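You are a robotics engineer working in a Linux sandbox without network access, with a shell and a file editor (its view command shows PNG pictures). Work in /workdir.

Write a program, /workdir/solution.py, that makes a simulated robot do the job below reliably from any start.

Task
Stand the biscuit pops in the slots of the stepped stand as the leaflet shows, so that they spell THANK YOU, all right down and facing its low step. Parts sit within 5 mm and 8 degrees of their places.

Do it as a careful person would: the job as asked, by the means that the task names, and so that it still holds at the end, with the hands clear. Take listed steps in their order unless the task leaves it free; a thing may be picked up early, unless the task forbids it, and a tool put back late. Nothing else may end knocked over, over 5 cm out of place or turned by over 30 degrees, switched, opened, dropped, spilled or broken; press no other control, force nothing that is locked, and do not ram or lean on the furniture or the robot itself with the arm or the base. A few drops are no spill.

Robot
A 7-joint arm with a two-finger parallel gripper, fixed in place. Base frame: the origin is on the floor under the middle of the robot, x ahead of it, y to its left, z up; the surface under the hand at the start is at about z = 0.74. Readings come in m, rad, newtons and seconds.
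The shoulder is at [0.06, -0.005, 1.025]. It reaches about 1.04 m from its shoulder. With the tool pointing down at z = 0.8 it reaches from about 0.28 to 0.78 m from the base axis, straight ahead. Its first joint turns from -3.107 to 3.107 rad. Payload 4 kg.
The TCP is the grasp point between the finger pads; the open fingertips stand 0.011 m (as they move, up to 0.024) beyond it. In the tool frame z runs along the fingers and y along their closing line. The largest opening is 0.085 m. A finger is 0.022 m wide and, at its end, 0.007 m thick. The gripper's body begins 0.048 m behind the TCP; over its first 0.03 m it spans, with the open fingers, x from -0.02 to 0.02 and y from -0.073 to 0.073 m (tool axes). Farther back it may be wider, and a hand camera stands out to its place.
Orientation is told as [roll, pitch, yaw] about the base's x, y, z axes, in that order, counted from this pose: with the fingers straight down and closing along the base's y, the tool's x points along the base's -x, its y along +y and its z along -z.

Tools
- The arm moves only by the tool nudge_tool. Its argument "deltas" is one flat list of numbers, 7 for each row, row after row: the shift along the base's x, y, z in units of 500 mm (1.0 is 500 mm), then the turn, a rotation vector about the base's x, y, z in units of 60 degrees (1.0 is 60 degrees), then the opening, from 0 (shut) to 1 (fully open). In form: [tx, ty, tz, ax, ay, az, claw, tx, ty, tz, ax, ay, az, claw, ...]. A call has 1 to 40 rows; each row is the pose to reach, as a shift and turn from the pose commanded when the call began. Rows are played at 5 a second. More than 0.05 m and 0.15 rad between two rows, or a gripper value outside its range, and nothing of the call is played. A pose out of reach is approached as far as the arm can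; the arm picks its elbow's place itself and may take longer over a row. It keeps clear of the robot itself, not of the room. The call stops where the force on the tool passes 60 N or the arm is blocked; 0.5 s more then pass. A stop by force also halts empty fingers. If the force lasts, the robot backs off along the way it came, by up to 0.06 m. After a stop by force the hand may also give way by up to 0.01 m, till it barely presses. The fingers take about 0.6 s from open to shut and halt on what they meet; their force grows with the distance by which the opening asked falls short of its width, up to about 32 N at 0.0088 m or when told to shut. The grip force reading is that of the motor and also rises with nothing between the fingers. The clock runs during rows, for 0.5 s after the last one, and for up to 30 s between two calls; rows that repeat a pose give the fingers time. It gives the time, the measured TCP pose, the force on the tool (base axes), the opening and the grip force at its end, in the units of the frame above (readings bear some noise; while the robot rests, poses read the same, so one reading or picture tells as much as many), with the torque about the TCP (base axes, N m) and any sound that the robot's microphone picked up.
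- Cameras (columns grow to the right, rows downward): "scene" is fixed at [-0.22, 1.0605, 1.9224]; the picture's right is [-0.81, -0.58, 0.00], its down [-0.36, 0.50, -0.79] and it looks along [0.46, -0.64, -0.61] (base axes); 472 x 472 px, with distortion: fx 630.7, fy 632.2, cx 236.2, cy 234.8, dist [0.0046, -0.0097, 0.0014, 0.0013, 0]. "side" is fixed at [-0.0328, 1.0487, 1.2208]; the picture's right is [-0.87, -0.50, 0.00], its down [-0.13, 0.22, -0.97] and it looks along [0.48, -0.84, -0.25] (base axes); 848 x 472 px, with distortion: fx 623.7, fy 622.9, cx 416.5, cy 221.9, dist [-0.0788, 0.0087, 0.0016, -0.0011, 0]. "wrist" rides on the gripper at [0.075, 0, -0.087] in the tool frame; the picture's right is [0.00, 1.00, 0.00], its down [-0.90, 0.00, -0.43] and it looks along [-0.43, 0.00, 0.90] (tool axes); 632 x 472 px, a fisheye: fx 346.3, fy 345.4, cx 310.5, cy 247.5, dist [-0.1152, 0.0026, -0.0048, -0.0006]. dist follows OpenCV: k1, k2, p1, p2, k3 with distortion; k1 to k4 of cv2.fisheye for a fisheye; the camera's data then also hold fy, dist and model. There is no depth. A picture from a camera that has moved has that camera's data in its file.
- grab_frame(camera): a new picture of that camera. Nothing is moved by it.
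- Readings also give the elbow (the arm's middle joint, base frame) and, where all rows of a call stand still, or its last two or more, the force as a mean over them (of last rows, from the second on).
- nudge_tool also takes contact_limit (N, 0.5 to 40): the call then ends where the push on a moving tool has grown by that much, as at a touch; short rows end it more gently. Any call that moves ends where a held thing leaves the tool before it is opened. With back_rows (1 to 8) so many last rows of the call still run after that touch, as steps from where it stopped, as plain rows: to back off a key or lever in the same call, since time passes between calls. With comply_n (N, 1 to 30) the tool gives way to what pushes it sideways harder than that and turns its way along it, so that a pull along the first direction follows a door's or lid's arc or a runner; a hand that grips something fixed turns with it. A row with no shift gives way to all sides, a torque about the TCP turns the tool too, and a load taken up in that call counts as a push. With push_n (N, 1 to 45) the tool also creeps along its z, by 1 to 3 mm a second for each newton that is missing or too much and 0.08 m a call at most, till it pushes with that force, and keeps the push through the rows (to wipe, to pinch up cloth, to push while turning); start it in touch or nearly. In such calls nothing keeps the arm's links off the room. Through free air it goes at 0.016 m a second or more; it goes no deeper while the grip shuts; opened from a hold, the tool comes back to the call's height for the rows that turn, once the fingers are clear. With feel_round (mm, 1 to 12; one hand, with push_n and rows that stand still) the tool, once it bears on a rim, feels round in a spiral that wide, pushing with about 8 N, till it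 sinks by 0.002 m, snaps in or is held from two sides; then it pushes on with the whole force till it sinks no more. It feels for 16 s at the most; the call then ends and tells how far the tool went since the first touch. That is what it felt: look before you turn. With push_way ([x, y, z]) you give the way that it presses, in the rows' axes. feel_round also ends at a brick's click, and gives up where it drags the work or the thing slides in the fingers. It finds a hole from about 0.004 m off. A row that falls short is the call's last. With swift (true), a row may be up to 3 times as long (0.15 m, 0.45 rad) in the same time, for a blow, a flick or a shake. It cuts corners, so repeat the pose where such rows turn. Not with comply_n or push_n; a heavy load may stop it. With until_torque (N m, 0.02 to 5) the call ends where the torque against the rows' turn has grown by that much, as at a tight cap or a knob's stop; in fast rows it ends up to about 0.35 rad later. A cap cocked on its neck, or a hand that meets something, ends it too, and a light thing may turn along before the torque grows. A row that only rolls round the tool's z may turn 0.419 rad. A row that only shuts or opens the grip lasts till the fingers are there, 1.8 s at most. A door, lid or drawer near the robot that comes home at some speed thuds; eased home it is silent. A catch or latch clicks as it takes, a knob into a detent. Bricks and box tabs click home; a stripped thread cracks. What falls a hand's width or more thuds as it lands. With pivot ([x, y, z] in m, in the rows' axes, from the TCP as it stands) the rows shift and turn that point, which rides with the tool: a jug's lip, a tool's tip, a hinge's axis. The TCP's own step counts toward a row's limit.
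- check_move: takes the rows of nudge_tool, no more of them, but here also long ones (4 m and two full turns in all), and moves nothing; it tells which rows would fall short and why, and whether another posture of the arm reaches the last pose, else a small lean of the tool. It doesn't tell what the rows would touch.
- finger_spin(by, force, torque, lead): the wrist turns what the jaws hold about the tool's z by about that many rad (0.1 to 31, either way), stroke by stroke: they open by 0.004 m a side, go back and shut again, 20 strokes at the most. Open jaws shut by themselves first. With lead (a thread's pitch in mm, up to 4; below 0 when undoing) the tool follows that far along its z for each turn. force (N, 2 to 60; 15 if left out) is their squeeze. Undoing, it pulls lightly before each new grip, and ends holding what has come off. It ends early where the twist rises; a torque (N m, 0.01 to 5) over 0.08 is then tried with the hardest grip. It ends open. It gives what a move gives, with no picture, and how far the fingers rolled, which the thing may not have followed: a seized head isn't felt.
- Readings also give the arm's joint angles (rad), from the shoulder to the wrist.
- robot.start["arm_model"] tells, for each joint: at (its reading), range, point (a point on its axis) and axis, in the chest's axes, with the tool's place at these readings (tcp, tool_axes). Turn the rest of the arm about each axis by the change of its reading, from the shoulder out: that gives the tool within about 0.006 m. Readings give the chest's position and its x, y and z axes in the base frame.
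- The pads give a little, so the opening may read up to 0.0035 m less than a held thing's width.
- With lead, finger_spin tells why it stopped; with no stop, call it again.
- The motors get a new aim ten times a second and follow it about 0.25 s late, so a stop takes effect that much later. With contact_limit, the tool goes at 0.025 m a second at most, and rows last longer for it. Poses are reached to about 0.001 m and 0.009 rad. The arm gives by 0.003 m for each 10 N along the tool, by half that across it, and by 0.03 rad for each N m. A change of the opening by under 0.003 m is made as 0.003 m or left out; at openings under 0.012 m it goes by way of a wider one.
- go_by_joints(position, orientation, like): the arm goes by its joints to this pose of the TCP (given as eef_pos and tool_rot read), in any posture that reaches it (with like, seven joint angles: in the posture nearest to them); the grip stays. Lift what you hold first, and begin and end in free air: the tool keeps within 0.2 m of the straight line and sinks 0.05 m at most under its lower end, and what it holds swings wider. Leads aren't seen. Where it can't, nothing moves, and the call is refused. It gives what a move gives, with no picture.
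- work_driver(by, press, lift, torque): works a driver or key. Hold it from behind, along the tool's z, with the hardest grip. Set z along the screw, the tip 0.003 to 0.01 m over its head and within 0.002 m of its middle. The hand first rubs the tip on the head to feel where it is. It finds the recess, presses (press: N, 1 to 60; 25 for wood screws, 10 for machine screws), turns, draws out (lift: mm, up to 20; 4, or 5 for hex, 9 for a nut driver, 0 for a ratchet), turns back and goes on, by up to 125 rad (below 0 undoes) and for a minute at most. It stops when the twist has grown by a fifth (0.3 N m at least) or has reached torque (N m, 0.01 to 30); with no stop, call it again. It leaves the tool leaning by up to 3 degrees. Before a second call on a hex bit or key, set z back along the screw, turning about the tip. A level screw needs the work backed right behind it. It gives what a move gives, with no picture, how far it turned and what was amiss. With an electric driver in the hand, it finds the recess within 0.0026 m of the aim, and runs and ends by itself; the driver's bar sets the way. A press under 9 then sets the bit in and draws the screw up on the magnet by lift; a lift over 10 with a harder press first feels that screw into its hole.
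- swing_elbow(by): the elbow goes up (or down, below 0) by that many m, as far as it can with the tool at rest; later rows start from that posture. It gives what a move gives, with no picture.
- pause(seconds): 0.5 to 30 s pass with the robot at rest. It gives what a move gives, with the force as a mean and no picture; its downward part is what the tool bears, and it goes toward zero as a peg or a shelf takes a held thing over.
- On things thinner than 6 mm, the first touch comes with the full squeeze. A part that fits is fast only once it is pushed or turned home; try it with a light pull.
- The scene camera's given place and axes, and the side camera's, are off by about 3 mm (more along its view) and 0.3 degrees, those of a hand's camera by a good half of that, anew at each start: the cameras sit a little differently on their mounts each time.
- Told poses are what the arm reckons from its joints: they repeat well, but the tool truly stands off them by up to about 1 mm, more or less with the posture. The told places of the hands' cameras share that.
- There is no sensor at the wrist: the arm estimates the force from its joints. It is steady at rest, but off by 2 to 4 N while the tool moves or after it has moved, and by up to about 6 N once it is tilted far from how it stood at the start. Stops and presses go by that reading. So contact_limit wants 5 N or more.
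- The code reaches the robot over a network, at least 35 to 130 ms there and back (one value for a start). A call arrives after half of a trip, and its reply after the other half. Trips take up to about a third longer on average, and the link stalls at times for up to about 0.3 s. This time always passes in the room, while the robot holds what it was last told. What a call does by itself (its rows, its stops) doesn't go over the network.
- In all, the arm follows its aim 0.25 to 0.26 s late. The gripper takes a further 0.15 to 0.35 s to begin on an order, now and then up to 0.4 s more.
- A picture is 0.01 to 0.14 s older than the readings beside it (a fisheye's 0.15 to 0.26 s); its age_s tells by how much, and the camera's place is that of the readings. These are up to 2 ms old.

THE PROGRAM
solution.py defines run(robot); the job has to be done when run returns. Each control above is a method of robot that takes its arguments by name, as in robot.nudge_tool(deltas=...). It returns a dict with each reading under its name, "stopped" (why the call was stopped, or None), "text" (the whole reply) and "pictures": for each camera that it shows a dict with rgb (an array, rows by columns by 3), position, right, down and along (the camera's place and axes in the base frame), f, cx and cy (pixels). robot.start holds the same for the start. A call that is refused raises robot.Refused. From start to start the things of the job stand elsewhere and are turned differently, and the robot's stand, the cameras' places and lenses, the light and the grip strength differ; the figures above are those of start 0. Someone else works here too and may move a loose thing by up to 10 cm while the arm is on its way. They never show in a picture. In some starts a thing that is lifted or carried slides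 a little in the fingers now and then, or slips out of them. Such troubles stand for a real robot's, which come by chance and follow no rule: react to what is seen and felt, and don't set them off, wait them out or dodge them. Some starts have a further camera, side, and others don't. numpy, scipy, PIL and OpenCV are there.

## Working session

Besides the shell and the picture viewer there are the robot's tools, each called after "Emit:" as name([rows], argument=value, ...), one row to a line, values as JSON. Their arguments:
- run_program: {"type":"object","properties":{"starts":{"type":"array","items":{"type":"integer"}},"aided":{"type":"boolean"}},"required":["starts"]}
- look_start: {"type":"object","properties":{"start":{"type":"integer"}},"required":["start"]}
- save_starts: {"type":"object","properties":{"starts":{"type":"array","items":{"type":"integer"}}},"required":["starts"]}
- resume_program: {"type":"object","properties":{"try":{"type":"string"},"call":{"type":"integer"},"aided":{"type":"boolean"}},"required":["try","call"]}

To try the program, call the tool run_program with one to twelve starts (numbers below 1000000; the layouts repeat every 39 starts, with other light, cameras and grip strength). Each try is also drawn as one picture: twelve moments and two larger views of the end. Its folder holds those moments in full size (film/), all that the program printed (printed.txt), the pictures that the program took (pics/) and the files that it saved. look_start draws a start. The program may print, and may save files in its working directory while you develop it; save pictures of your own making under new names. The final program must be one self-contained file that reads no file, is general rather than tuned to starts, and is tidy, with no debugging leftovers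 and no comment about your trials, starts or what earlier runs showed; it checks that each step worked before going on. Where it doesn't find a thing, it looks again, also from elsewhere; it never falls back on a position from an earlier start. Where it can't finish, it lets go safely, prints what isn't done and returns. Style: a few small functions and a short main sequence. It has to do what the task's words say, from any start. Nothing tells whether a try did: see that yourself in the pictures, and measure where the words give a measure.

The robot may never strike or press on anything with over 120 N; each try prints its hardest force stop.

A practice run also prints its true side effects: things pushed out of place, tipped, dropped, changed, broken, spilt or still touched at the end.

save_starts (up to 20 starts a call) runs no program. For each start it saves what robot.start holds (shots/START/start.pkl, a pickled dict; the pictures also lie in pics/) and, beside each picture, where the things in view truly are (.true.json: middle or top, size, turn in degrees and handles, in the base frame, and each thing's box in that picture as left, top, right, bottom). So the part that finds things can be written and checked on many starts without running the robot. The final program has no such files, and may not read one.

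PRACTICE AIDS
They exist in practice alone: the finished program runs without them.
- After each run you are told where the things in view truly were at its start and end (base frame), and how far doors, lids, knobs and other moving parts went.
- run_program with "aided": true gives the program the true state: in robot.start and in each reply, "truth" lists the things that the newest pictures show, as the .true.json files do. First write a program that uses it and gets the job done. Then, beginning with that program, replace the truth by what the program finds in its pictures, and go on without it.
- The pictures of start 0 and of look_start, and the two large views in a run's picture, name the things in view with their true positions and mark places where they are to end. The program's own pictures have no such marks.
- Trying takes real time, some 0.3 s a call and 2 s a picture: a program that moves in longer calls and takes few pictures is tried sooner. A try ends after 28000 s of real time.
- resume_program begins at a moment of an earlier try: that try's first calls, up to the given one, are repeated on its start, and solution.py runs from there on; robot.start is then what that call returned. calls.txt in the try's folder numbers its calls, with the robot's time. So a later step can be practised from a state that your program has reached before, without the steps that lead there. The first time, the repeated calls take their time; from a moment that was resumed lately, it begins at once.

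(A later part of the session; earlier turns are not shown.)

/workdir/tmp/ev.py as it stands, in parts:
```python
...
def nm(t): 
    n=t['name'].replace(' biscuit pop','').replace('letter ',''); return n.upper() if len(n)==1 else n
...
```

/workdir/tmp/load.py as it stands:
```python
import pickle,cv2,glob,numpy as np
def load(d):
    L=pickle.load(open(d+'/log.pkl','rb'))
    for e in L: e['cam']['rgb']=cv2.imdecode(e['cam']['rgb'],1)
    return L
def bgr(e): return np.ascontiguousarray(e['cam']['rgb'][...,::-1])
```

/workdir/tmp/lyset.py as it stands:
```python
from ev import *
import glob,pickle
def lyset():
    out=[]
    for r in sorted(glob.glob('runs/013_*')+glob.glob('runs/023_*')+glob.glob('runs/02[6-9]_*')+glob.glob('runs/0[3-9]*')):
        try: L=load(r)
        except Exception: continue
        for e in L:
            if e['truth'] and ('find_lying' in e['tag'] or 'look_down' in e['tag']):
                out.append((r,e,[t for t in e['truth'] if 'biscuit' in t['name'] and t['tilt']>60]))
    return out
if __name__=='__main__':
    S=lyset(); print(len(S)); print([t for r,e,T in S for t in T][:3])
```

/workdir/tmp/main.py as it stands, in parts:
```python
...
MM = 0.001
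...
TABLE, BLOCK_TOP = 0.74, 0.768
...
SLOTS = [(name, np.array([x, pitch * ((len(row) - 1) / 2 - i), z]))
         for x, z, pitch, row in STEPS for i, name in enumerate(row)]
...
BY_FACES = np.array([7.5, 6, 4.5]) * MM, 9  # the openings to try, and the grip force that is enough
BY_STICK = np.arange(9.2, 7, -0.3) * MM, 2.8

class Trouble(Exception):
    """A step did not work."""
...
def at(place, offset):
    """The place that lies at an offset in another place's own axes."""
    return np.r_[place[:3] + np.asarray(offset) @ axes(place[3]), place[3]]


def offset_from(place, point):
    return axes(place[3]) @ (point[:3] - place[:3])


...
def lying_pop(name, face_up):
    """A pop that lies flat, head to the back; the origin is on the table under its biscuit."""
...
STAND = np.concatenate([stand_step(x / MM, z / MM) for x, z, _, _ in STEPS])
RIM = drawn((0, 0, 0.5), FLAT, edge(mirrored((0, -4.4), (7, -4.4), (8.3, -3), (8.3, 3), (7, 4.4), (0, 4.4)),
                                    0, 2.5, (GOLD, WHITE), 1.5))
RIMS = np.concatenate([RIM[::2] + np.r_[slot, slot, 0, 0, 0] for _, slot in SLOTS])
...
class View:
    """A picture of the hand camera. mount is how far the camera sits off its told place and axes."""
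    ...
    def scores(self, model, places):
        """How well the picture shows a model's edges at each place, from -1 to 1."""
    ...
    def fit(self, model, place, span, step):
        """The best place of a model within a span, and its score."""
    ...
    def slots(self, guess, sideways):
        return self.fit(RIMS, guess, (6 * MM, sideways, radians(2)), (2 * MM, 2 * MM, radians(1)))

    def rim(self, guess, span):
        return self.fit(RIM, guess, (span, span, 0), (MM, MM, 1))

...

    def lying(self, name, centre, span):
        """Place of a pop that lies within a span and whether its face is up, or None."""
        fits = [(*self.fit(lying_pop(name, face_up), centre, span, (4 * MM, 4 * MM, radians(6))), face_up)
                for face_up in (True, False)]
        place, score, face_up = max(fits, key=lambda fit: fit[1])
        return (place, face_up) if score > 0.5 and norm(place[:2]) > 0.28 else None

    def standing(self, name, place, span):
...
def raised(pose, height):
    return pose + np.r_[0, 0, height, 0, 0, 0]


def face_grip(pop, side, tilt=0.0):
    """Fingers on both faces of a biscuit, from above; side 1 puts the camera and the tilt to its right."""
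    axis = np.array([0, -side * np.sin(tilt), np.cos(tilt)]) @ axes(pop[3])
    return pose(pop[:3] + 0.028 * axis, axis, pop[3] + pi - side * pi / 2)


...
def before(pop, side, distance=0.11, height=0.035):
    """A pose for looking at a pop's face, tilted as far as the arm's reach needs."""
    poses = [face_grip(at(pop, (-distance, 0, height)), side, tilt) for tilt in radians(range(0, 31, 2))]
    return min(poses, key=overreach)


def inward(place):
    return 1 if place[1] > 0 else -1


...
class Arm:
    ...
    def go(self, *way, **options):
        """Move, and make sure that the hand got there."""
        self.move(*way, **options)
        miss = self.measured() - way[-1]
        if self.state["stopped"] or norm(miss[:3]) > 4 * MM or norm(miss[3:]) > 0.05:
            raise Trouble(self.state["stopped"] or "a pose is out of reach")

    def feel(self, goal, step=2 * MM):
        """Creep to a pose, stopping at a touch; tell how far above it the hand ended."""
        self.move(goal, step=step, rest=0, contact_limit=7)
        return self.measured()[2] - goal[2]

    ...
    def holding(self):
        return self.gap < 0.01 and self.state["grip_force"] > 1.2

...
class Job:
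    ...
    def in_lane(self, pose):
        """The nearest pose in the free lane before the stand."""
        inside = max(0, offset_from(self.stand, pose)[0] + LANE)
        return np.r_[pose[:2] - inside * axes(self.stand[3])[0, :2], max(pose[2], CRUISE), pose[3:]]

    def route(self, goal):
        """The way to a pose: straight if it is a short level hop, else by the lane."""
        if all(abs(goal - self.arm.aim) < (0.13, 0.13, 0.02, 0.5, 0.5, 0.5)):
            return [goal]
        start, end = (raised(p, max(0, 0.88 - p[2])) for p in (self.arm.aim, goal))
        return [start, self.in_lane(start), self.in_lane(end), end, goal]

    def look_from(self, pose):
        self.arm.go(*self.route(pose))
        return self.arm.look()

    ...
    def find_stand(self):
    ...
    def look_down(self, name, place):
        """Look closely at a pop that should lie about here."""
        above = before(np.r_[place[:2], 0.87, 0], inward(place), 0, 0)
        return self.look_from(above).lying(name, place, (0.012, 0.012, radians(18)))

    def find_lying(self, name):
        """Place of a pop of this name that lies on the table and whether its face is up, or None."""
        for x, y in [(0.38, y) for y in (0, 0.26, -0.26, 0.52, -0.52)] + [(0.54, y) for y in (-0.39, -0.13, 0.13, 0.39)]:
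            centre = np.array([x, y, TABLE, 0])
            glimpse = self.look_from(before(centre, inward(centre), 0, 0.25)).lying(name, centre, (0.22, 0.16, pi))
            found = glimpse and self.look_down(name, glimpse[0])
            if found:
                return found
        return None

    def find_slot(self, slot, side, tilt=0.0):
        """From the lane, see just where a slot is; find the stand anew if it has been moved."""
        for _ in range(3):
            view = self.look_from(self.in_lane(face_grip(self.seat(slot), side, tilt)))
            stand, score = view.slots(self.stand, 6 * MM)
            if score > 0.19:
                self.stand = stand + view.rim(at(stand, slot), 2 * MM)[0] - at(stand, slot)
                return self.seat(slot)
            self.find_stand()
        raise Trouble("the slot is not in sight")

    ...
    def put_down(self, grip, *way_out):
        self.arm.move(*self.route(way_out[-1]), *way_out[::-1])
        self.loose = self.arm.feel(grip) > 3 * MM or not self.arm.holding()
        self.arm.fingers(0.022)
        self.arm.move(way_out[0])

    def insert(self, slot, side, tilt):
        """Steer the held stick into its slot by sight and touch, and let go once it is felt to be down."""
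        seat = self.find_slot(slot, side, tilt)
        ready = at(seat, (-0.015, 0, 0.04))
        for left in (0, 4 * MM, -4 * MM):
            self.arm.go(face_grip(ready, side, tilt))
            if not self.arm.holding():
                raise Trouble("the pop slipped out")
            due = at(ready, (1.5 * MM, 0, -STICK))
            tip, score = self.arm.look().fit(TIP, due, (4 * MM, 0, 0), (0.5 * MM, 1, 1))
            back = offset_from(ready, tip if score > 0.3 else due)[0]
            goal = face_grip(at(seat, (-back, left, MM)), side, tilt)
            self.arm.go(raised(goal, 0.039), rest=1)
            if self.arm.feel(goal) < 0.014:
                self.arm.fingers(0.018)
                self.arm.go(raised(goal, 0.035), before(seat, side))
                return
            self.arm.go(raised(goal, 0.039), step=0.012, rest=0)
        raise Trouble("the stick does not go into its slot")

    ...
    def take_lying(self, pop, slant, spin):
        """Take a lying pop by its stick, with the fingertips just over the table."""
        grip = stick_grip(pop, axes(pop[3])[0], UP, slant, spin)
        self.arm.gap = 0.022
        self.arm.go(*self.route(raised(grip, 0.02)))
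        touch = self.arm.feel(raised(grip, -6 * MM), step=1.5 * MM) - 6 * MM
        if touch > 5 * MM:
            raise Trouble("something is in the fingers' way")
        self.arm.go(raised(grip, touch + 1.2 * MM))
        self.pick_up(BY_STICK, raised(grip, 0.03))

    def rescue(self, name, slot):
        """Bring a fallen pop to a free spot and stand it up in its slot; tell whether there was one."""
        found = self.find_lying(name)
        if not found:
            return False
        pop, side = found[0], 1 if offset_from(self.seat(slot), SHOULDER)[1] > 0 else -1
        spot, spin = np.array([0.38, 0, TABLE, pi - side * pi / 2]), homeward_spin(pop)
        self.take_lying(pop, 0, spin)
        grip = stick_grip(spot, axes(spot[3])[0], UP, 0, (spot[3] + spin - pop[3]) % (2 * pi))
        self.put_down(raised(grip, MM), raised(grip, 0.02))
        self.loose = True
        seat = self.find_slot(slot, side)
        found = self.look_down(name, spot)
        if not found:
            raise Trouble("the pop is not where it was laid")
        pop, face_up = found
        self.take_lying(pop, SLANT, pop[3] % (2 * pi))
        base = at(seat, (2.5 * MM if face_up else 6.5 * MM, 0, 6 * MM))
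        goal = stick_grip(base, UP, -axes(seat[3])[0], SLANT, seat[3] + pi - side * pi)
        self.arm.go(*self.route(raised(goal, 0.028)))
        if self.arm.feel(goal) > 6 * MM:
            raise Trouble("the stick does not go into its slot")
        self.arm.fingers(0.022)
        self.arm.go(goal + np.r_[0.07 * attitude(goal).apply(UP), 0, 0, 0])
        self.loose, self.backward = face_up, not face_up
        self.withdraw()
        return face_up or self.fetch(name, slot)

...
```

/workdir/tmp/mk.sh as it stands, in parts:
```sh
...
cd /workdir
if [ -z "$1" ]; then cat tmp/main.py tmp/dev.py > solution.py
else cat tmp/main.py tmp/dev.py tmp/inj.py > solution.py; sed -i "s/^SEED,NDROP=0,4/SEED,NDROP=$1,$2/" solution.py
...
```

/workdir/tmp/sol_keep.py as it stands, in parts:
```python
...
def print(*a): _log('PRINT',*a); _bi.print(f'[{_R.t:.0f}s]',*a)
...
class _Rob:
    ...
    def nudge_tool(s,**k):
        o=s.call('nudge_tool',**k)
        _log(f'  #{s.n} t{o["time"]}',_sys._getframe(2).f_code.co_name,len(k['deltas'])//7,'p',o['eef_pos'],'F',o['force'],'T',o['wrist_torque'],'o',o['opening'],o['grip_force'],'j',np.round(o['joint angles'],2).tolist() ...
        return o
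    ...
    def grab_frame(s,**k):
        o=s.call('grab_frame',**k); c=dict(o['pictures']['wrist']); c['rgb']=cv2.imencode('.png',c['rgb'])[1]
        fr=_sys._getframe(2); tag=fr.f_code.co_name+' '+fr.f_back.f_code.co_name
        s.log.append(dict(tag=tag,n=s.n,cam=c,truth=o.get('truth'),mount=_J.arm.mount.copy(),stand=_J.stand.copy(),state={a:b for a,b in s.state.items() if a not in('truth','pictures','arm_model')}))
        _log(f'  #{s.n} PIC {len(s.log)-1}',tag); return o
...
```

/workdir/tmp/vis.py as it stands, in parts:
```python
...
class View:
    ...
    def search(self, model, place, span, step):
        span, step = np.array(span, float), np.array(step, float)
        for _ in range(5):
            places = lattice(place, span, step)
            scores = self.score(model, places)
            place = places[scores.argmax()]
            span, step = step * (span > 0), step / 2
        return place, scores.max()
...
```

```bash
cd /workdir; cat > tmp/slotest.py <<'E'
from ev import *
for r in sys.argv[1:]:
    L=load(r); print(r,'mount',L[4]['mount']*1e3)
    S0=L[4]['stand']; print('calib',S0[:2]*1e3,np.degrees(S0[3]))
    for i,e in enumerate(L):
        if 'find_slot' in e['tag'] and i<int(100):
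            V=View(e['cam'],e['mount']); st,sc=V.slots(S0,6*MM); s=e['state']
            print(i,e['n'],round(float(sc),2),offset_from(S0,st)[:2]*1e3,round(np.degrees(st[3]-S0[3]),2),'prev',offset_from(S0,e['stand'])[:2]*1e3,np.array(s['eef_pos']),np.round(s['tool_rot'],2),np.round(s['joint angles'],1),e['cam'].get('age_s'))
E
python3 tmp/slotest.py runs/026_start105 runs/023_start105
```

```text
runs/026_start105 mount [-0.41 -0.68 -3.66  0.6  -0.65 -0.44]
calib [600.2   45.76] -7.99090555673059
6 26 0.29 [-0.12 -0.12] 0.0 prev [0. 0.] [0.49 0.14 0.95] [ 0.    0.   -1.71] [-0.3  0.6 -0.9  1.6  0.5  1.2  0.7] 0.262
15 82 0.37 [-0.25 -0.  ] 0.06 prev [-0.06 -0.13] [0.48 0.06 0.95] [-0.    0.   -1.71] [-0.5  0.6 -1.1  1.7  0.6  1.2  0.8] 0.262
28 159 0.37 [-0.38 -0.13] 0.0 prev [-0.13 -0.06] [0.48 0.06 0.95] [ 0.    0.   -1.71] [-0.6  0.7 -1.3  1.7  0.7  1.3  0.6] 0.235
41 236 0.37 [-0.12 -0.12] 0.0 prev [-0.25 -0.13] [0.48 0.06 0.95] [ 0.    0.   -1.71] [-0.6  0.7 -1.3  1.7  0.7  1.3  0.6] 0.236
54 313 0.38 [-0.12 -0.13] 0.06 prev [-0.   -0.19] [0.48 0.06 0.96] [-0.    0.   -1.71] [-0.6  0.6 -1.1  1.7  0.6  1.2  0.7] 0.249
57 353 0.28 [2.13 1.25] -0.31 prev [ 0.06 -0.06] [ 0.47 -0.02  0.95] [-0.01  0.    1.43] [-0.2  0.3 -0.2  1.8  0.1  1.  -1.7] 0.259
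67 400 0.3 [ 0.25 -0.  ] 0.0 prev [2.25 1.12] [ 0.47 -0.02  0.96] [ 0.01 -0.    1.43] [-0.1  0.4 -0.1  1.7  0.   1.1 -1.7] 0.259
76 450 0.21 [-0.5 -0. ] -0.06 prev [0.12 0.07] [0.5  0.17 0.96] [-0.    0.   -1.71] [-0.3  0.7 -1.1  1.5  0.7  1.3  0.5] 0.261
89 527 0.22 [0.12 0.13] 0.31 prev [-0.5   0.07] [0.5  0.17 0.95] [-0.    0.   -1.72] [-0.3  0.7 -1.1  1.5  0.7  1.3  0.5] 0.259
runs/023_start105 mount [-0.38 -0.58 -3.56  0.07 -0.54 -0.39]
calib [600.16  45.72] -7.96091776562207
6 23 0.3 [-0.5  -0.13] -0.06 prev [0. 0.] [0.49 0.14 0.96] [-0.   0.  -1.7] [-0.2  0.6 -0.9  1.6  0.5  1.2  0.7] 0.243
16 80 0.38 [-0.12 -0.  ] -0.06 prev [-0.44 -0.13] [0.48 0.06 0.96] [ 0.    0.   -1.71] [-0.4  0.5 -0.9  1.7  0.4  1.1  0.9] 0.23
18 118 0.39 [0.   0.13] -0.06 prev [-0.19  0.06] [0.48 0.06 0.95] [ 0.   -0.    1.43] [ 0.2  0.4  0.1  1.7 -0.1  1.1 -1.8] 0.251
22 140 0.3 [0.25 0.13] -0.06 prev [-0.06  0.44] [ 0.47 -0.02  0.95] [0.   0.   1.42] [ 0.1  0.3  0.2  1.8 -0.1  1.  -1.6] 0.242
35 198 0.22 [-0.37  0.25] 0.0 prev [0.19 0.12] [0.5  0.17 0.95] [-0.01 -0.   -1.71] [-0.1  0.6 -0.8  1.5  0.5  1.2  0.7] 0.251
37 228 0.35 [-0.37  0.25] 0.0 prev [-0.37 -0.06] [0.5  0.17 0.96] [-0.    0.    1.44] [ 0.4  0.5  0.1  1.6 -0.   1.1 -2. ] 0.23
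46 279 0.34 [-0.25  0.13] 0.0 prev [-0.44  0.06] [0.49 0.12 0.95] [ 0.    0.   -1.71] [-0.4  0.7 -1.1  1.6  0.6  1.2  0.6] 0.243
58 361 0.39 [-0.25  0.13] -0.06 prev [-0.44  0.12] [0.48 0.06 0.96] [ 0.    0.   -1.71] [-0.2  0.4 -0.5  1.7  0.2  1.1  1.1] 0.243
62 377 0.41 [0.12 0.  ] -0.06 prev [-0.31  0.06] [0.47 0.01 0.95] [-0.    0.   -1.71] [-0.3  0.4 -0.4  1.7  0.2  1.1  1.2] 0.254
79 448 0.35 [ 0.25 -0.13] -0.13 prev [ 0.06 -0.  ] [ 0.47 -0.04  0.96] [ 0.   -0.   -1.71] [-0.   0.3  0.1  1.8 -0.   1.   1.6] 0.237
83 489 0.25 [-0.13  0.12] -0.06 prev [0.19 0.12] [0.5  0.17 0.95] [-0.    0.   -1.71] [ 0.1  0.5 -0.4  1.6  0.2  1.1  0.9] 0.241
87 507 0.35 [-0.5 -0. ] 0.06 prev [-0.31  0.  ] [0.49 0.12 0.95] [ 0.    0.   -1.71] [-0.   0.4 -0.4  1.6  0.2  1.1  1. ] 0.243
91 524 0.43 [0.25 0.37] -0.06 prev [-0.31 -0.13] [0.48 0.06 0.95] [0.   0.   1.43] [ 0.4  0.4  0.3  1.7 -0.1  1.1 -1.7] 0.262
95 540 0.37 [0.63 0.5 ] -0.13 prev [0.44 0.5 ] [0.47 0.01 0.96] [-0.    0.    1.43] [ 0.3  0.3  0.3  1.8 -0.1  1.1 -1.6] 0.239
```

```bash
cd /workdir; cat > solution.py <<'E'
def run(robot):
    def show(tag):
        o=robot.grab_frame(camera='wrist')
        print(tag,o['eef_pos'],o['tool_rot'],[(t['centre'],t['tilt'],t['yaw'],t['foot_top_z']) for t in o['truth'] if 'flower' in t['name']])
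    show('start')
    g=22/85
    for gap in (9.2,8.9,8.6,8.3):
        robot.nudge_tool(deltas=[0,0,0,0,0,0,14/85]*4)
        o=robot.nudge_tool(deltas=[0,0,0,0,0,0,gap/85]*4); show((gap,o['grip_force']))
    robot.nudge_tool(deltas=[0,0,.02,0,0,0,gap/85,0,0,.04,0,0,0,gap/85,0,0,.06,0,0,0,gap/85,0,0,.06,0,0,0,gap/85]); show('lifted')
E
sed -n 86,89p runs/026_start105/calls.txt; python3 - <<'E'
import sys; sys.path.insert(0,'tmp')
from ev import *
for r,i in (('026',16),('023',17)):
    e=load(f'runs/{r}_start105')[i]; print([(t['centre'],t['tilt'],t['yaw'],t['foot_top_z']) for t in e['truth'] if 'flower' in t['name']])
    V=View(e['cam'],e['mount']); print(V.lying('flower',np.array([.38,0,TABLE,1.5*pi]),(.012,.012,radians(18)))[0]*1e3)
E
```

```text
86 192.6 s nudge_tool
87 193.8 s nudge_tool
88 195.3 s nudge_tool
89 196.7 s nudge_tool
[([0.381, 0.028, 0.745], 90, -180.0, [0.74, 0.749])]
[ 381.     2.   740.  4699.3]
[([0.38, 0.028, 0.745], 90, 0.0, [0.74, 0.749])]
[ 379.75    0.5   740.   4718.93]
```

Emit:
resume_program(try="026_start105", call=87, aided=true)

```text
start 105: the program crashed; ended at 194 s after 1 calls; force stops 0; side effects: none; picture: runs/027_start105/film.png
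truly, at the start (base frame, m): stepped stand middle [0.6, 0.046, 0.795], turned -98.0 degrees; teddy biscuit pop middle [0.634, 0.358, 0.794], turned -103.0 degrees; flower biscuit pop middle [0.628, -0.32, 0.793], turned -92.0 degrees; teddy biscuit pop middle [0.555, -0.23, 0.794], turned -92.0 degrees; letter t biscuit pop middle [0.552, 0.347, 0.794], turned -103.0 degrees; letter h biscuit pop middle [0.607, 0.245, 0.794], turned -103.0 degrees; letter a biscuit pop middle [0.631, -0.204, 0.794], turned -92.0 degrees; letter n biscuit pop middle [0.552, -0.288, 0.794], turned -92.0 degrees; letter k biscuit pop middle [0.646, 0.415, 0.794], turned -103.0 degrees; heart biscuit pop middle [0.566, 0.403, 0.793], turned -103.0 degrees; letter y biscuit pop middle [0.556, -0.172, 0.794], turned -92.0 degrees; letter o biscuit pop middle [0.62, 0.302, 0.794], turned -103.0 degrees; letter u biscuit pop middle [0.54, 0.29, 0.794], turned -103.0 degrees; heart biscuit pop middle [0.63, -0.262, 0.793], turned -92.0 degrees; waiting block middle [0.595, -0.246, 0.754], turned -92.0 degrees; pop display leaflet middle [0.85, 0.064, 0.873], turned -88.0 degrees
truly, at the end (base frame, m): stepped stand middle [0.6, 0.046, 0.795], turned -98.0 degrees; teddy biscuit pop middle [0.634, 0.358, 0.794], turned -103.0 degrees; flower biscuit pop middle [0.381, 0.028, 0.745], turned -180.0 degrees; teddy biscuit pop middle [0.657, 0.119, 0.876], turned -98.0 degrees; letter t biscuit pop middle [0.552, 0.347, 0.794], turned -103.0 degrees; letter h biscuit pop middle [0.607, 0.245, 0.794], turned -103.0 degrees; letter a biscuit pop middle [0.631, -0.204, 0.794], turned -92.0 degrees; letter n biscuit pop middle [0.552, -0.288, 0.794], turned -92.0 degrees; letter k biscuit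 pop middle [0.646, 0.415, 0.794], turned -103.0 degrees; heart biscuit pop middle [0.566, 0.403, 0.793], turned -103.0 degrees; letter y biscuit pop middle [0.556, -0.172, 0.794], turned -92.0 degrees; letter o biscuit pop middle [0.62, 0.302, 0.794], turned -103.0 degrees; letter u biscuit pop middle [0.54, 0.29, 0.794], turned -103.0 degrees; heart biscuit pop middle [0.63, -0.262, 0.793], turned -92.0 degrees; waiting block middle [0.595, -0.246, 0.754], turned -92.0 degrees; drying block middle [0.593, 0.338, 0.754], turned -103.0 degrees
Traceback (most recent call last):
  File "solution.py", line 5, in run
    show('start')
    ~~~~^^^^^^^^^
  File "solution.py", line 4, in show
    print(tag,o['eef_pos'],o['tool_rot'],[(t['centre'],t['tilt'],t['yaw'],t['foot_top_z']) for t in o['truth'] if 'flower' in t['name']])
              ~^^^^^^^^^^^
KeyError: 'eef_pos'
```

```bash
cd /workdir && cat > tmp/lyeval5.py <<'E'
from lyset import *
S=lyset(); res={}
for r,e,T in S:
    if r.endswith('023_start106') and e['n']>400: continue
    V=View(e['cam'],e['mount']); close='look_down' in e['tag']
    for t in T:
        dist=norm(np.array(t['centre'][:2])-e['state']['eef_pos'][:2])
        if dist>(0.05 if close else 0.22) or t['centre'][2]>0.7475 or t['tilt']!=90: continue
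        f={}
        for hd in (90,270):
            c=at(np.r_[t['centre'][:2],TABLE,radians(t['yaw']+hd)],(0.026,0,0))
            for up in (True,False): f[hd,up]=V.fit(lying_pop(nm(t),up),c,(.006,.006,.1),(.002,.002,.05))[1]
        hd=max(f,key=f.get)[0]; n=nm(t); n='L' if len(n)==1 else n
        res.setdefault((close,n,'up' if hd==90 else 'dn'),[]).append((f[hd,True],f[hd,False]))
for k in sorted(res):
    a=np.array(res[k]); print(k,len(a),'up-model',np.percentile(a[:,0],[0,20,50,100]),'down-model',np.percentile(a[:,1],[0,20,50,100]))
E
python3 tmp/lyeval5.py; grep -n "RIMS\|STAND\|PRINT" runs/026_start107/out.txt | sed -n '/K: INJ/,$p' | head -20 | cut -c1-140
```

```text
(False, 'L', 'dn') 20 up-model [0.18 0.33 0.38 0.47] down-model [0.5  0.68 0.8  0.87]
(False, 'L', 'up') 12 up-model [0.41 0.5  0.74 0.81] down-model [0.05 0.13 0.3  0.35]
(False, 'flower', 'dn') 14 up-model [0.37 0.43 0.46 0.51] down-model [0.57 0.61 0.69 0.8 ]
(False, 'flower', 'up') 14 up-model [0.37 0.58 0.64 0.7 ] down-model [0.3  0.62 0.71 0.78]
(False, 'heart', 'dn') 5 up-model [0.41 0.43 0.44 0.46] down-model [0.55 0.55 0.74 0.87]
(False, 'teddy', 'up') 1 up-model [0.6 0.6 0.6 0.6] down-model [0.66 0.66 0.66 0.66]
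(True, 'L', 'dn') 27 up-model [0.31 0.39 0.41 0.5 ] down-model [0.7  0.75 0.79 0.87]
(True, 'L', 'up') 16 up-model [0.8  0.83 0.84 0.88] down-model [0.35 0.37 0.39 0.43]
(True, 'flower', 'dn') 11 up-model [0.29 0.32 0.45 0.49] down-model [0.51 0.57 0.79 0.83]
(True, 'flower', 'up') 16 up-model [0.55 0.74 0.74 0.75] down-model [0.61 0.81 0.81 0.82]
(True, 'heart', 'dn') 6 up-model [0.42 0.45 0.47 0.51] down-model [0.75 0.76 0.77 0.8 ]
(True, 'teddy', 'up') 2 up-model [0.8 0.8 0.8 0.8] down-model [0.4  0.42 0.45 0.5 ]
648:PRINT K: INJECTED DROP at [0.51 0.02 0.95]
670:PRINT found K ([0.446, 0.079], -147, False) 
693:RIMS 0.18 [0.5 0.  0. ] -0.2
696:STAND 0.66 [ 0.613  -0.0549  0.     -0.2591] ([0.613, -0.056, 0.795], -15.0)
697:RIMS 0.21 [ 1.9 -1.9  0. ] -0.2
700:RIMS 0.18 [0.3 0.6 0. ] -0.3
703:STAND 0.66 [ 0.6129 -0.0552  0.     -0.2591] ([0.613, -0.056, 0.795], -15.0)
704:RIMS 0.2 [ 1.9 -1.6  0. ] -0.2
707:RIMS 0.18 [-0.8  0.   0. ] 0.3
710:STAND 0.66 [ 0.6131 -0.0559  0.     -0.2591] ([0.613, -0.056, 0.795], -15.0)
711:RIMS 0.21 [ 1.9 -1.   0. ] -0.3
712:PRINT K: the slot is not in sight
734:PRINT found K ([0.382, 0.001], 89, False) 
750:RIMS 0.18 [-1.8  0.4  0. ] 0.9
753:STAND 0.66 [ 0.6129 -0.0565  0.     -0.2591] ([0.613, -0.056, 0.795], -15.0)
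754:RIMS 0.21 [ 1.8 -0.4  0. ] -0.1
757:RIMS 0.18 [-0.1  0.9  0. ] -0.2
760:STAND 0.66 [ 0.6125 -0.0554  0.     -0.2591] ([0.613, -0.056, 0.795], -15.0)
761:RIMS 0.21 [ 2.1 -0.9  0. ] -0.2
764:RIMS 0.17 [-1.1 -0.1  0. ] 0.8
```

```bash
cd /workdir && cat > tmp/laneeval.py <<'E'
from ev import *
rng=np.random.default_rng(0); R=[]
def feats(V,st):
    per=np.array([V.scores(RIM,at(st,s)[None])[0] for _,s in SLOTS])
    return [V.scores(RIMS,st[None])[0],np.sort(per)[-4:].mean(),V.scores(STAND,st[None])[0]]
for r in sorted(glob.glob('runs/011*')+glob.glob('runs/023*')+glob.glob('runs/026*')):
    L=load(r); S0=L[4]['stand']
    for i,e in enumerate(L):
        if 'find_slot' not in e['tag']: continue
        V=View(e['cam'],e['mount']); st,_=V.slots(S0,6*MM)
        R.append([1,norm(st[:2]-S0[:2]),*feats(V,st)])
        for k in range(4):
            a=rng.uniform(0,2*pi); d=rng.uniform(.012,.1)*np.array([np.cos(a),np.sin(a),0])
            if k==3: d=np.array([0,rng.choice([-.054,.054]),0])
            st,_=V.slots(at(S0,d),6*MM); R.append([0 if k<3 else 2,norm(st[:2]-S0[:2]),*feats(V,st)])
R=np.array(R); np.save('tmp/lane.npy',R)
print('true n',(R[:,0]==1).sum(),'err mm',np.percentile(R[R[:,0]==1,1]*1e3,[50,90,99,100]))
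for c,n in ((2,'rims'),(3,'top4'),(4,'steps')):
    print(n,'true',np.percentile(R[R[:,0]==1,c],[0,1,5,50]),'moved',np.percentile(R[R[:,0]==0,c],[50,90,99,100]),'pitch',np.percentile(R[R[:,0]==2,c],[0,50,90,100]))
E
python3 tmp/laneeval.py
```

```text
true n 238 err mm [0.37 1.48 2.32 2.9 ]
rims true [0.17 0.17 0.18 0.3 ] moved [0.07 0.13 0.26 0.43] pitch [0.08 0.2  0.27 0.3 ]
top4 true [0.24 0.26 0.28 0.44] moved [0.18 0.3  0.45 0.51] pitch [0.17 0.42 0.48 0.54]
steps true [0.26 0.29 0.3  0.42] moved [0.01 0.18 0.5  0.66] pitch [0.07 0.22 0.32 0.39]
```

```bash
cd /workdir && cat > tmp/laneeval2.py <<'E'
from ev import *
R=[]
for r in sorted(glob.glob('runs/011*')+glob.glob('runs/013*')+glob.glob('runs/023*')+glob.glob('runs/026*')):
    L=load(r); S0=L[4]['stand']; out=[]
    for i,e in enumerate(L[:-1]):
        if 'find_slot' not in e['tag'] or 'insert' not in L[i+1]['tag']: continue
        h=offset_from(S0,np.array(L[i+1]['state']['eef_pos']))
        n,s=min(SLOTS,key=lambda k:norm(k[1]+[-.015,0,.12]-h))
        V=View(e['cam'],e['mount']); st,sc=V.slots(S0,6*MM); rim,rs=V.rim(at(st,s),2*MM)
        o=offset_from(at(S0,s),rim)[:2]*1e3; o1=offset_from(at(S0,s),at(st,s))[:2]*1e3
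        R.append([*o,*o1,sc,rs]); out.append(f'{o[0]:.1f},{o[1]:.1f}')
    print(r[5:],*out)
R=np.array(R); print(np.percentile(abs(R),[0,50,90,99,100],axis=0))
E
python3 tmp/laneeval2.py
```

```text
011_start101 0.3,0.1 0.4,0.2 -0.0,0.1 -0.6,0.0 0.1,0.2 0.2,0.4 0.4,0.4 0.1,0.1 -0.1,-0.3 0.0,-0.1 -0.1,-0.1 -0.1,0.2 -0.2,0.7
011_start102 -0.4,0.1 0.0,0.1 -0.6,0.4 -0.4,0.7 -0.4,-0.0 -0.3,-0.1 -0.5,-0.1 -0.2,0.3 -0.5,0.0 -0.2,0.3 -0.2,0.2 -0.1,-0.1 -0.3,0.2
011_start103 0.7,0.1 0.5,-0.0 -0.2,0.5 -0.1,-0.0 0.1,0.4 -0.0,0.4 -0.2,0.4 -0.2,0.4 0.1,0.3 0.4,0.1 -0.1,-0.2 0.2,-0.0 0.1,0.1
011_start104 0.5,0.1 0.2,0.0 -0.4,0.5 0.3,0.3 0.1,0.1 -0.0,0.1 -0.1,0.1 -0.3,0.4 0.0,0.1 0.2,0.1 0.2,0.3 -0.2,0.2 -0.5,-0.0
011_start26 0.7,0.1 0.1,0.3 0.1,0.2 0.3,0.0 0.4,0.4 0.2,0.2 0.1,0.3 0.0,0.3 -0.3,-0.5 0.1,0.3 0.1,0.1 0.2,-0.1 0.2,0.3
011_start4 -0.0,-0.1 -0.1,-0.1 -0.2,0.5 -0.9,-0.3 -0.3,0.1 -0.3,0.1 -0.1,-0.2 -0.2,0.4 -0.2,0.0 -0.2,0.1 -0.4,0.3 -0.3,-0.2
013_start105 0.0,0.2 -0.1,0.3 0.2,0.1 0.1,0.2 -0.1,-0.1 0.4,0.3 -0.2,-0.2 1.1,0.5 2.2,1.1 1.5,1.4 1.7,1.5 1.3,1.5 0.3,1.2
013_start4 0.1,-0.1 -0.2,-0.1 -0.8,0.1 -0.6,-0.4 -0.6,0.1 -0.2,-0.2 -0.2,-0.4 -0.5,-0.2 -0.4,0.1 -0.6,-0.2 -0.3,0.4 -0.3,-0.0
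023_start105 -0.4,-0.2 -0.1,0.4 0.1,0.1 -0.4,0.1 -0.3,0.0 0.0,0.0 -0.2,0.1 -0.4,-0.2 0.4,0.6 0.4,0.3
023_start106 0.2,0.1 -0.4,0.1 0.1,0.2 -0.1,-0.0 0.0,0.2 -0.1,-0.1 -0.4,0.0
023_start107 0.3,-0.3 0.6,-0.6 0.1,-0.3 -0.1,0.1 0.1,-0.3 -0.0,0.1 0.0,0.0 -0.1,0.2 -0.1,0.1 0.1,0.1
023_start4 -1.7,0.3 0.1,0.1 -0.3,0.4 -0.3,0.1 -0.1,0.1 -0.2,0.1 -0.1,-0.1 -0.4,0.1 -0.2,-0.0
026_start105 -0.1,-0.1 1.9,0.9 0.1,0.1 0.2,-0.1 0.0,0.0 -0.4,-0.1 -0.2,0.1 0.5,0.4 0.4,0.2
026_start106 -0.3,0.1 -0.6,-0.4 -0.2,0.1 -0.1,0.4 -0.1,0.3 -0.2,-0.1 -0.4,-0.4 -0.2,-0.2 0.2,-0.1
026_start107 0.0,0.2 0.8,-0.2 -0.3,-0.0 -0.4,0.1 0.2,-0.2 -0.3,-0.5 0.5,-0.6 0.7,-1.0 1.7,-0.7 2.2,-0.8
[[0.   0.   0.   0.   0.2  0.27]
 [0.24 0.18 0.23 0.15 0.33 0.4 ]
 [0.56 0.47 0.54 0.51 0.41 0.49]
 [2.04 1.43 1.95 1.34 0.45 0.53]
 [2.25 1.51 2.31 1.82 0.46 0.54]]
```

```bash
cd /workdir; cat > tmp/stickf.py <<'E'
import re,sys
for r in sys.argv[1:]:
    print(r); L=open(f'runs/{r}/out.txt').read().split('\n'); name=None; out=[]
    for i,l in enumerate(L):
        if l.startswith('=== FILL'): name=l.split()[3]
        if l.startswith('FOUND'): up='True)' in l.split('[(')[0]
        if l.startswith('FEEL take_lying') and '#' in L[i+1]:
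            f=[]
            for m in L[i+2:i+24]:
                g=re.search(r' move (\d+) .* o ([\d.]+) ([\d.]+) j',m)
                if not g: break
                if float(g[2])<.012: f.append(f'{float(g[2])*1e3:.1f}/{g[3]}')
                if g[1]!='3': break
            z=re.search(r'#(\d+).*p \[(.*?)\]',L[i+1]); print('  ',name,'up' if up else 'dn',z[1],z[2].split(',')[2],*f)
        if l.startswith('FEEL rescue'): print('      ->',l)
E
python3 tmp/stickf.py 026_start106 026_start107; python3 tmp/stickf.py 026_start105 | grep -v "\->" | cut -c1-100 | head -12
```

```text
026_start106
   K up 309  0.7652 9.7/0.4 9.7/1.7 9.7/2.6 9.7/2.6 8.4/21.9 8.4/21.6
   K up 336  0.7637 9.7/0.0 8.9/0.0 8.9/2.4 9.2/0.1 8.9/1.3 8.9/4.1 8.9/4.1
      -> FEEL rescue -0.1
   Y dn 407  0.7657 9.2/3.6 9.2/3.0
   Y dn 424  0.7642 10.0/0.1 9.2/4.2 9.2/4.3
      -> FEEL rescue -0.2
026_start107
   T dn 96  0.7653 9.2/3.0 9.2/3.3
   T dn 120  0.7637 9.7/4.3 9.7/4.2
      -> FEEL rescue 0.1
   H dn 178  0.7649 9.7/0.0 9.2/0.1 9.2/1.9 9.2/2.8 9.2/26.6 9.2/27.0
   H dn 203  0.7636 9.9/0.1 9.7/4.2 9.7/4.2
      -> FEEL rescue -0.6
   N up 401  0.765 9.7/0.7 9.7/1.7 9.7/2.0 9.7/2.7 9.2/26.1 9.2/26.5
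   N up 424  0.7639 9.7/3.0 9.7/2.1
      -> FEEL rescue -0.7
   K dn 473  0.7652 9.2/0.0 9.2/1.7 9.2/3.1 9.2/2.4
   K dn 518  0.7652 9.2/3.6 9.2/3.5
   K dn 556  0.7652 9.2/4.0 9.2/3.9
   K dn 594  0.7654 9.9/0.0 9.2/3.9 9.2/3.6
026_start105
   flower dn 63  0.7652 9.9/0.1 9.6/2.5 9.6/1.8 9.2/11.9 9.2/12.4
   flower dn 87  0.7638 9.6/0.4 9.6/0.9 9.6/0.8 9.2/12.7 9.2/12.6
   flower dn 142  0.7653 9.6/0.1 9.6/0.8 9.6/0.9 9.2/11.9 9.2/11.7
   flower dn 164  0.7639 9.6/0.1 9.6/0.6 9.6/0.9 9.2/11.8 9.2/12.5
   flower dn 219  0.7653 9.6/0.1 9.6/0.7 9.6/0.7 9.2/11.6 9.2/12.0
   flower dn 241  0.764 9.6/0.0 9.6/1.2 9.6/0.9 9.2/11.9 9.2/12.2
   flower dn 296  0.7652 9.6/0.4 9.6/0.8 9.6/0.4 9.2/12.7 9.2/12.4
   flower dn 318  0.7639 9.6/0.1 9.6/0.6 9.6/0.8 9.2/11.9 9.2/12.0
   T dn 433  0.7652 9.6/0.1 9.6/0.3 9.6/0.7 9.2/11.3 9.2/12.1
   T dn 455  0.7639 9.6/0.3 9.6/0.5 9.6/1.2 9.2/11.9 9.2/12.1
   T dn 510  0.7653 9.6/0.7 9.6/0.4 9.6/0.6 9.2/11.9 9.2/12.4
```

```bash
cd /workdir; printf 'def run(robot):\n    robot.grab_frame(camera="wrist")\n' > solution.py; grep -n "=== FILL 7" -A14 runs/026_start106/out.txt | cut -c1-130
```

```text
428:=== FILL 7 K 0.19477543148467324
429-  #278 t772.2 move 20 p [0.4427, 0.2325, 0.9545] F [0.2, 0.6, -0.8] T [-0.03, -0.21, -0.12] o 0.0181 0.0 j [0.37, 0.43, -0.26,
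430-  #279 t775.3 move 11 p [0.5082, 0.3224, 0.8828] F [-0.7, 0.6, -1.4] T [-0.03, -0.3, 0.11] o 0.0181 0.1 j [0.58, 0.72, -0.08, 
431-  #280 PIC 75 look_from find_standing
432-POPS (0.006, 0.006) K:0.72(k,[-0.8  0.9],2,tilt2)
433-TARGET K ('letter k biscuit pop', array([-0.8,  0.8]), np.float64(-0.2))
434-GRIP 1 0.0
435-  #281 t777.1 move 5 p [0.6174, 0.3317, 0.8828] F [-0.1, -0.7, -2.2] T [0.12, -0.19, 0.16] o 0.0219 0.0 j [0.51, 0.96, -0.08, 
436-  #282 t779.4 move 8 p [0.6179, 0.332, 0.8478] F [-0.5, 0.6, -0.9] T [-0.14, -0.27, 0.16] o 0.0219 0.0 j [0.51, 0.99, -0.07, 0
437-FEEL transfer -0.2
438-  #283 t780.8 move 3 p [0.6179, 0.332, 0.8477] F [-0.5, 0.6, -0.9] T [-0.15, -0.25, 0.16] o 0.014 0.1 j [0.51, 0.99, -0.08, 0.
439-  #284 t782.5 move 3 p [0.6177, 0.332, 0.8478] F [-1.1, 0.6, -0.8] T [-0.17, -0.2, 0.15] o 0.0105 18.4 j [0.51, 0.99, -0.08, 0
440-  #285 t784.5 move 6 p [0.6177, 0.3316, 0.8834] F [0.4, 0.6, -2.4] T [-0.23, -0.1, -0.15] o 0.0105 18.4 j [0.51, 0.96, -0.07, 
441-  #286 t785.7 move 3 p [0.5877, 0.3298, 0.9553] F [0.0, -0.1, -2.0] T [0.19, -0.19, 0.06] o 0.0105 18.9 j [0.53, 0.84, -0.07, 
442-  #287 t789.5 move 11 p [0.4419, 0.2893, 0.9554] F [0.1, -0.1, -0.9] T [0.12, 0.07, 0.08] o 0.0076 0.1 j [0.58, 0.48, -0.1, 1.
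```

Emit:
resume_program(try="026_start106", call=309)

```text
start 106: the program ran to its end; ended at 854 s after 1 calls; force stops 0; side effects: none; picture: runs/028_start106/film.png
truly, at the start (base frame, m): stepped stand middle [0.563, -0.04, 0.795], turned -90.0 degrees; teddy biscuit pop middle [0.622, 0.274, 0.794], turned -85.0 degrees; flower biscuit pop middle [0.621, -0.419, 0.793], turned -98.0 degrees; teddy biscuit pop middle [0.557, -0.322, 0.794], turned -98.0 degrees; letter t biscuit pop middle [0.548, 0.239, 0.794], turned -85.0 degrees; letter h biscuit pop middle [0.631, 0.158, 0.794], turned -85.0 degrees; letter a biscuit pop middle [0.635, -0.303, 0.794], turned -98.0 degrees; letter n biscuit pop middle [0.548, -0.38, 0.794], turned -98.0 degrees; letter k biscuit pop middle [0.616, 0.332, 0.794], turned -85.0 degrees; heart biscuit pop middle [0.544, 0.297, 0.793], turned -85.0 degrees; letter y biscuit pop middle [0.564, -0.265, 0.794], turned -98.0 degrees; letter o biscuit pop middle [0.626, 0.216, 0.794], turned -85.0 degrees; letter u biscuit pop middle [0.553, 0.181, 0.794], turned -85.0 degrees; heart biscuit pop middle [0.628, -0.361, 0.793], turned -98.0 degrees; drying block middle [0.589, 0.242, 0.754], turned -85.0 degrees
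truly, at the end (base frame, m): stepped stand middle [0.563, -0.04, 0.795], turned -90.0 degrees; teddy biscuit pop middle [0.338, -0.192, 0.747], turned -172.0 degrees; flower biscuit pop middle [0.338, -0.239, 0.744], turned 40.0 degrees; teddy biscuit pop middle [0.611, 0.038, 0.876], turned -90.0 degrees; letter t biscuit pop middle [0.56, 0.069, 0.836], turned -90.0 degrees; letter h biscuit pop middle [0.559, 0.014, 0.836], turned -90.0 degrees; letter a biscuit pop middle [0.56, -0.04, 0.836], turned -90.0 degrees; letter n biscuit pop middle [0.561, -0.093, 0.836], turned -90.0 degrees; letter k biscuit pop middle [0.255, 0.292, 0.745], turned -70.0 degrees; heart biscuit pop middle [0.543, 0.297, 0.793], turned -85.0 degrees; letter y biscuit pop middle [0.564, -0.265, 0.794], turned -98.0 degrees; letter o biscuit pop middle [0.626, 0.216, 0.794], turned -85.0 degrees; letter u biscuit pop middle [0.552, 0.181, 0.794], turned -85.0 degrees; heart biscuit pop middle [0.628, -0.361, 0.793], turned -98.0 degrees; drying block middle [0.589, 0.242, 0.754], turned -85.0 degrees
```

```bash
cd /workdir; python3 - <<'E'
s=open('tmp/main.py').read()
def rep(a,b):
    global s
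    assert s.count(a)==1,(s.count(a),a)
    s=s.replace(a,b)
rep('''    def lying(self, name, centre, span):
        """Place of a pop that lies within a span and whether its face is up, or None."""
        fits = [(*self.fit(lying_pop(name, face_up), centre, span, (4 * MM, 4 * MM, radians(6))), face_up)
                for face_up in (True, False)]
        place, score, face_up = max(fits, key=lambda fit: fit[1])
        return (place, face_up) if score > 0.5 and norm(place[:2]) > 0.28 else None
''','''    def lying(self, name, centres, span):
        """Place of a pop that lies within a span of some centres and whether its face is up, or None."""
        for face_up, least in ((True, 0.56), (False, 0.5)):
            model, step = lying_pop(name, face_up), (4 * MM, 4 * MM, radians(6))
            place, score = max((self.fit(model, centre, span, step) for centre in centres), key=lambda fit: fit[1])
            if score > least and norm(place[:2]) > 0.28:
                return place, face_up
        return None
''')
rep('''        """Look closely at a pop that should lie about here."""
        above = before(np.r_[place[:2], 0.87, 0], inward(place), 0, 0)
        return self.look_from(above).lying(name, place, (0.012, 0.012, radians(18)))
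''','''        """Look closely at a pop that should lie about here, on the table or propped up higher."""
        view = self.look_from(before(np.r_[place[:2], 0.87, 0], inward(place), 0, 0))
        levels = [np.r_[place[:2], z, place[3]] for z in np.linspace(TABLE, BLOCK_TOP, 3)]
        return view.lying(name, levels, (0.028, 0.028, radians(18)))
''')
rep("lying(name, centre, (0.22, 0.16, pi))","lying(name, [centre], (0.22, 0.16, pi))")
rep("np.arange(9.2, 7, -0.3) * MM, 2.8","np.arange(9.4, 7, -0.25) * MM, 1.8")
rep('self.state["grip_force"] > 1.2','self.state["grip_force"] > 0.8')
rep('''        """From the lane, see just where a slot is; find the stand anew if it has been moved."""
        for _ in range(3):
            view = self.look_from(self.in_lane(face_grip(self.seat(slot), side, tilt)))
            stand, score = view.slots(self.stand, 6 * MM)
            if score > 0.19:
                self.stand = stand + view.rim(at(stand, slot), 2 * MM)[0] - at(stand, slot)
                return self.seat(slot)
            self.find_stand()
''','''        """From the lane, see that a slot is where it was last seen; else find the stand anew."""
        for attempt in range(6):
            view = self.look_from(self.in_lane(face_grip(self.seat(slot), side, tilt)))
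            stand, score = view.slots(self.stand, 6 * MM)
            shift = (view.rim(at(stand, slot), 2 * MM)[0] - at(self.stand, slot))[:3]
            self.stand = self.stand + np.r_[shift, 0]
            if score > 0.13 and norm(shift) < 1.5 * MM:
                return self.seat(slot)
            if attempt % 3 == 0:
                self.find_stand()
''')
rep('''        seat = self.find_slot(slot, side, tilt)
        ready = at(seat, (-0.015, 0, 0.04))
        for left in (0, 4 * MM, -4 * MM):
''','''        for left in (0, 4 * MM, -4 * MM):
            seat = self.find_slot(slot, side, tilt)
            ready = at(seat, (-0.015, 0, 0.04))
''')
rep('''        self.arm.go(*self.route(raised(grip, 0.02)))
        touch = self.arm.feel(raised(grip, -6 * MM), step=1.5 * MM) - 6 * MM
        if touch > 5 * MM:
            raise Trouble("something is in the fingers' way")
        self.arm.go(raised(grip, touch + 1.2 * MM))
''','''        self.arm.go(*self.route(raised(grip, 0.11)))
        self.arm.feel(raised(grip, 0.012), step=5 * MM)
        touch = self.arm.feel(raised(grip, -6 * MM), step=1.5 * MM) - 6 * MM
        if touch > 0.016:
            raise Trouble("something is in the fingers' way")
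        self.arm.go(raised(grip, touch + 1.2 * MM))
''')
rep("self.put_down(raised(grip, MM), raised(grip, 0.02))","self.put_down(raised(grip, MM), raised(grip, 0.03))")
open('tmp/main.py','w').write(s)
E
grep -n "def take_lying" -A45 tmp/main.py
```

```text
580:    def take_lying(self, pop, slant, spin):
581-        """Take a lying pop by its stick, with the fingertips just over the table."""
582-        grip = stick_grip(pop, axes(pop[3])[0], UP, slant, spin)
583-        self.arm.gap = 0.022
584-        self.arm.go(*self.route(raised(grip, 0.11)))
585-        self.arm.feel(raised(grip, 0.012), step=5 * MM)
586-        touch = self.arm.feel(raised(grip, -6 * MM), step=1.5 * MM) - 6 * MM
587-        if touch > 0.016:
588-            raise Trouble("something is in the fingers' way")
589-        self.arm.go(raised(grip, touch + 1.2 * MM))
590-        self.pick_up(BY_STICK, raised(grip, 0.03))
591-
592-    def rescue(self, name, slot):
593-        """Bring a fallen pop to a free spot and stand it up in its slot; tell whether there was one."""
594-        found = self.find_lying(name)
595-        if not found:
596-            return False
597-        pop, side = found[0], 1 if offset_from(self.seat(slot), SHOULDER)[1] > 0 else -1
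598-        spot, spin = np.array([0.38, 0, TABLE, pi - side * pi / 2]), homeward_spin(pop)
599-        self.take_lying(pop, 0, spin)
600-        grip = stick_grip(spot, axes(spot[3])[0], UP, 0, (spot[3] + spin - pop[3]) % (2 * pi))
601-        self.put_down(raised(grip, MM), raised(grip, 0.03))
602-        self.loose = True
603-        seat = self.find_slot(slot, side)
604-        found = self.look_down(name, spot)
605-        if not found:
606-            raise Trouble("the pop is not where it was laid")
607-        pop, face_up = found
608-        self.take_lying(pop, SLANT, pop[3] % (2 * pi))
609-        base = at(seat, (2.5 * MM if face_up else 6.5 * MM, 0, 6 * MM))
610-        goal = stick_grip(base, UP, -axes(seat[3])[0], SLANT, seat[3] + pi - side * pi)
611-        self.arm.go(*self.route(raised(goal, 0.028)))
612-        if self.arm.feel(goal) > 6 * MM:
613-            raise Trouble("the stick does not go into its slot")
614-        self.arm.fingers(0.022)
615-        self.arm.go(goal + np.r_[0.07 * attitude(goal).apply(UP), 0, 0, 0])
616-        self.loose, self.backward = face_up, not face_up
617-        self.withdraw()
618-        return face_up or self.fetch(name, slot)
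619-
620-    def fetch(self, name, slot):
621-        """Set a standing pop in a slot; tell whether there was one."""
622-        if self.backward:
623-            self.transfer(at(self.seat(slot), (3 * MM, 0, 0)), slot, turn=-1)
624-            return True
625-        pop = self.find_standing(name)
```

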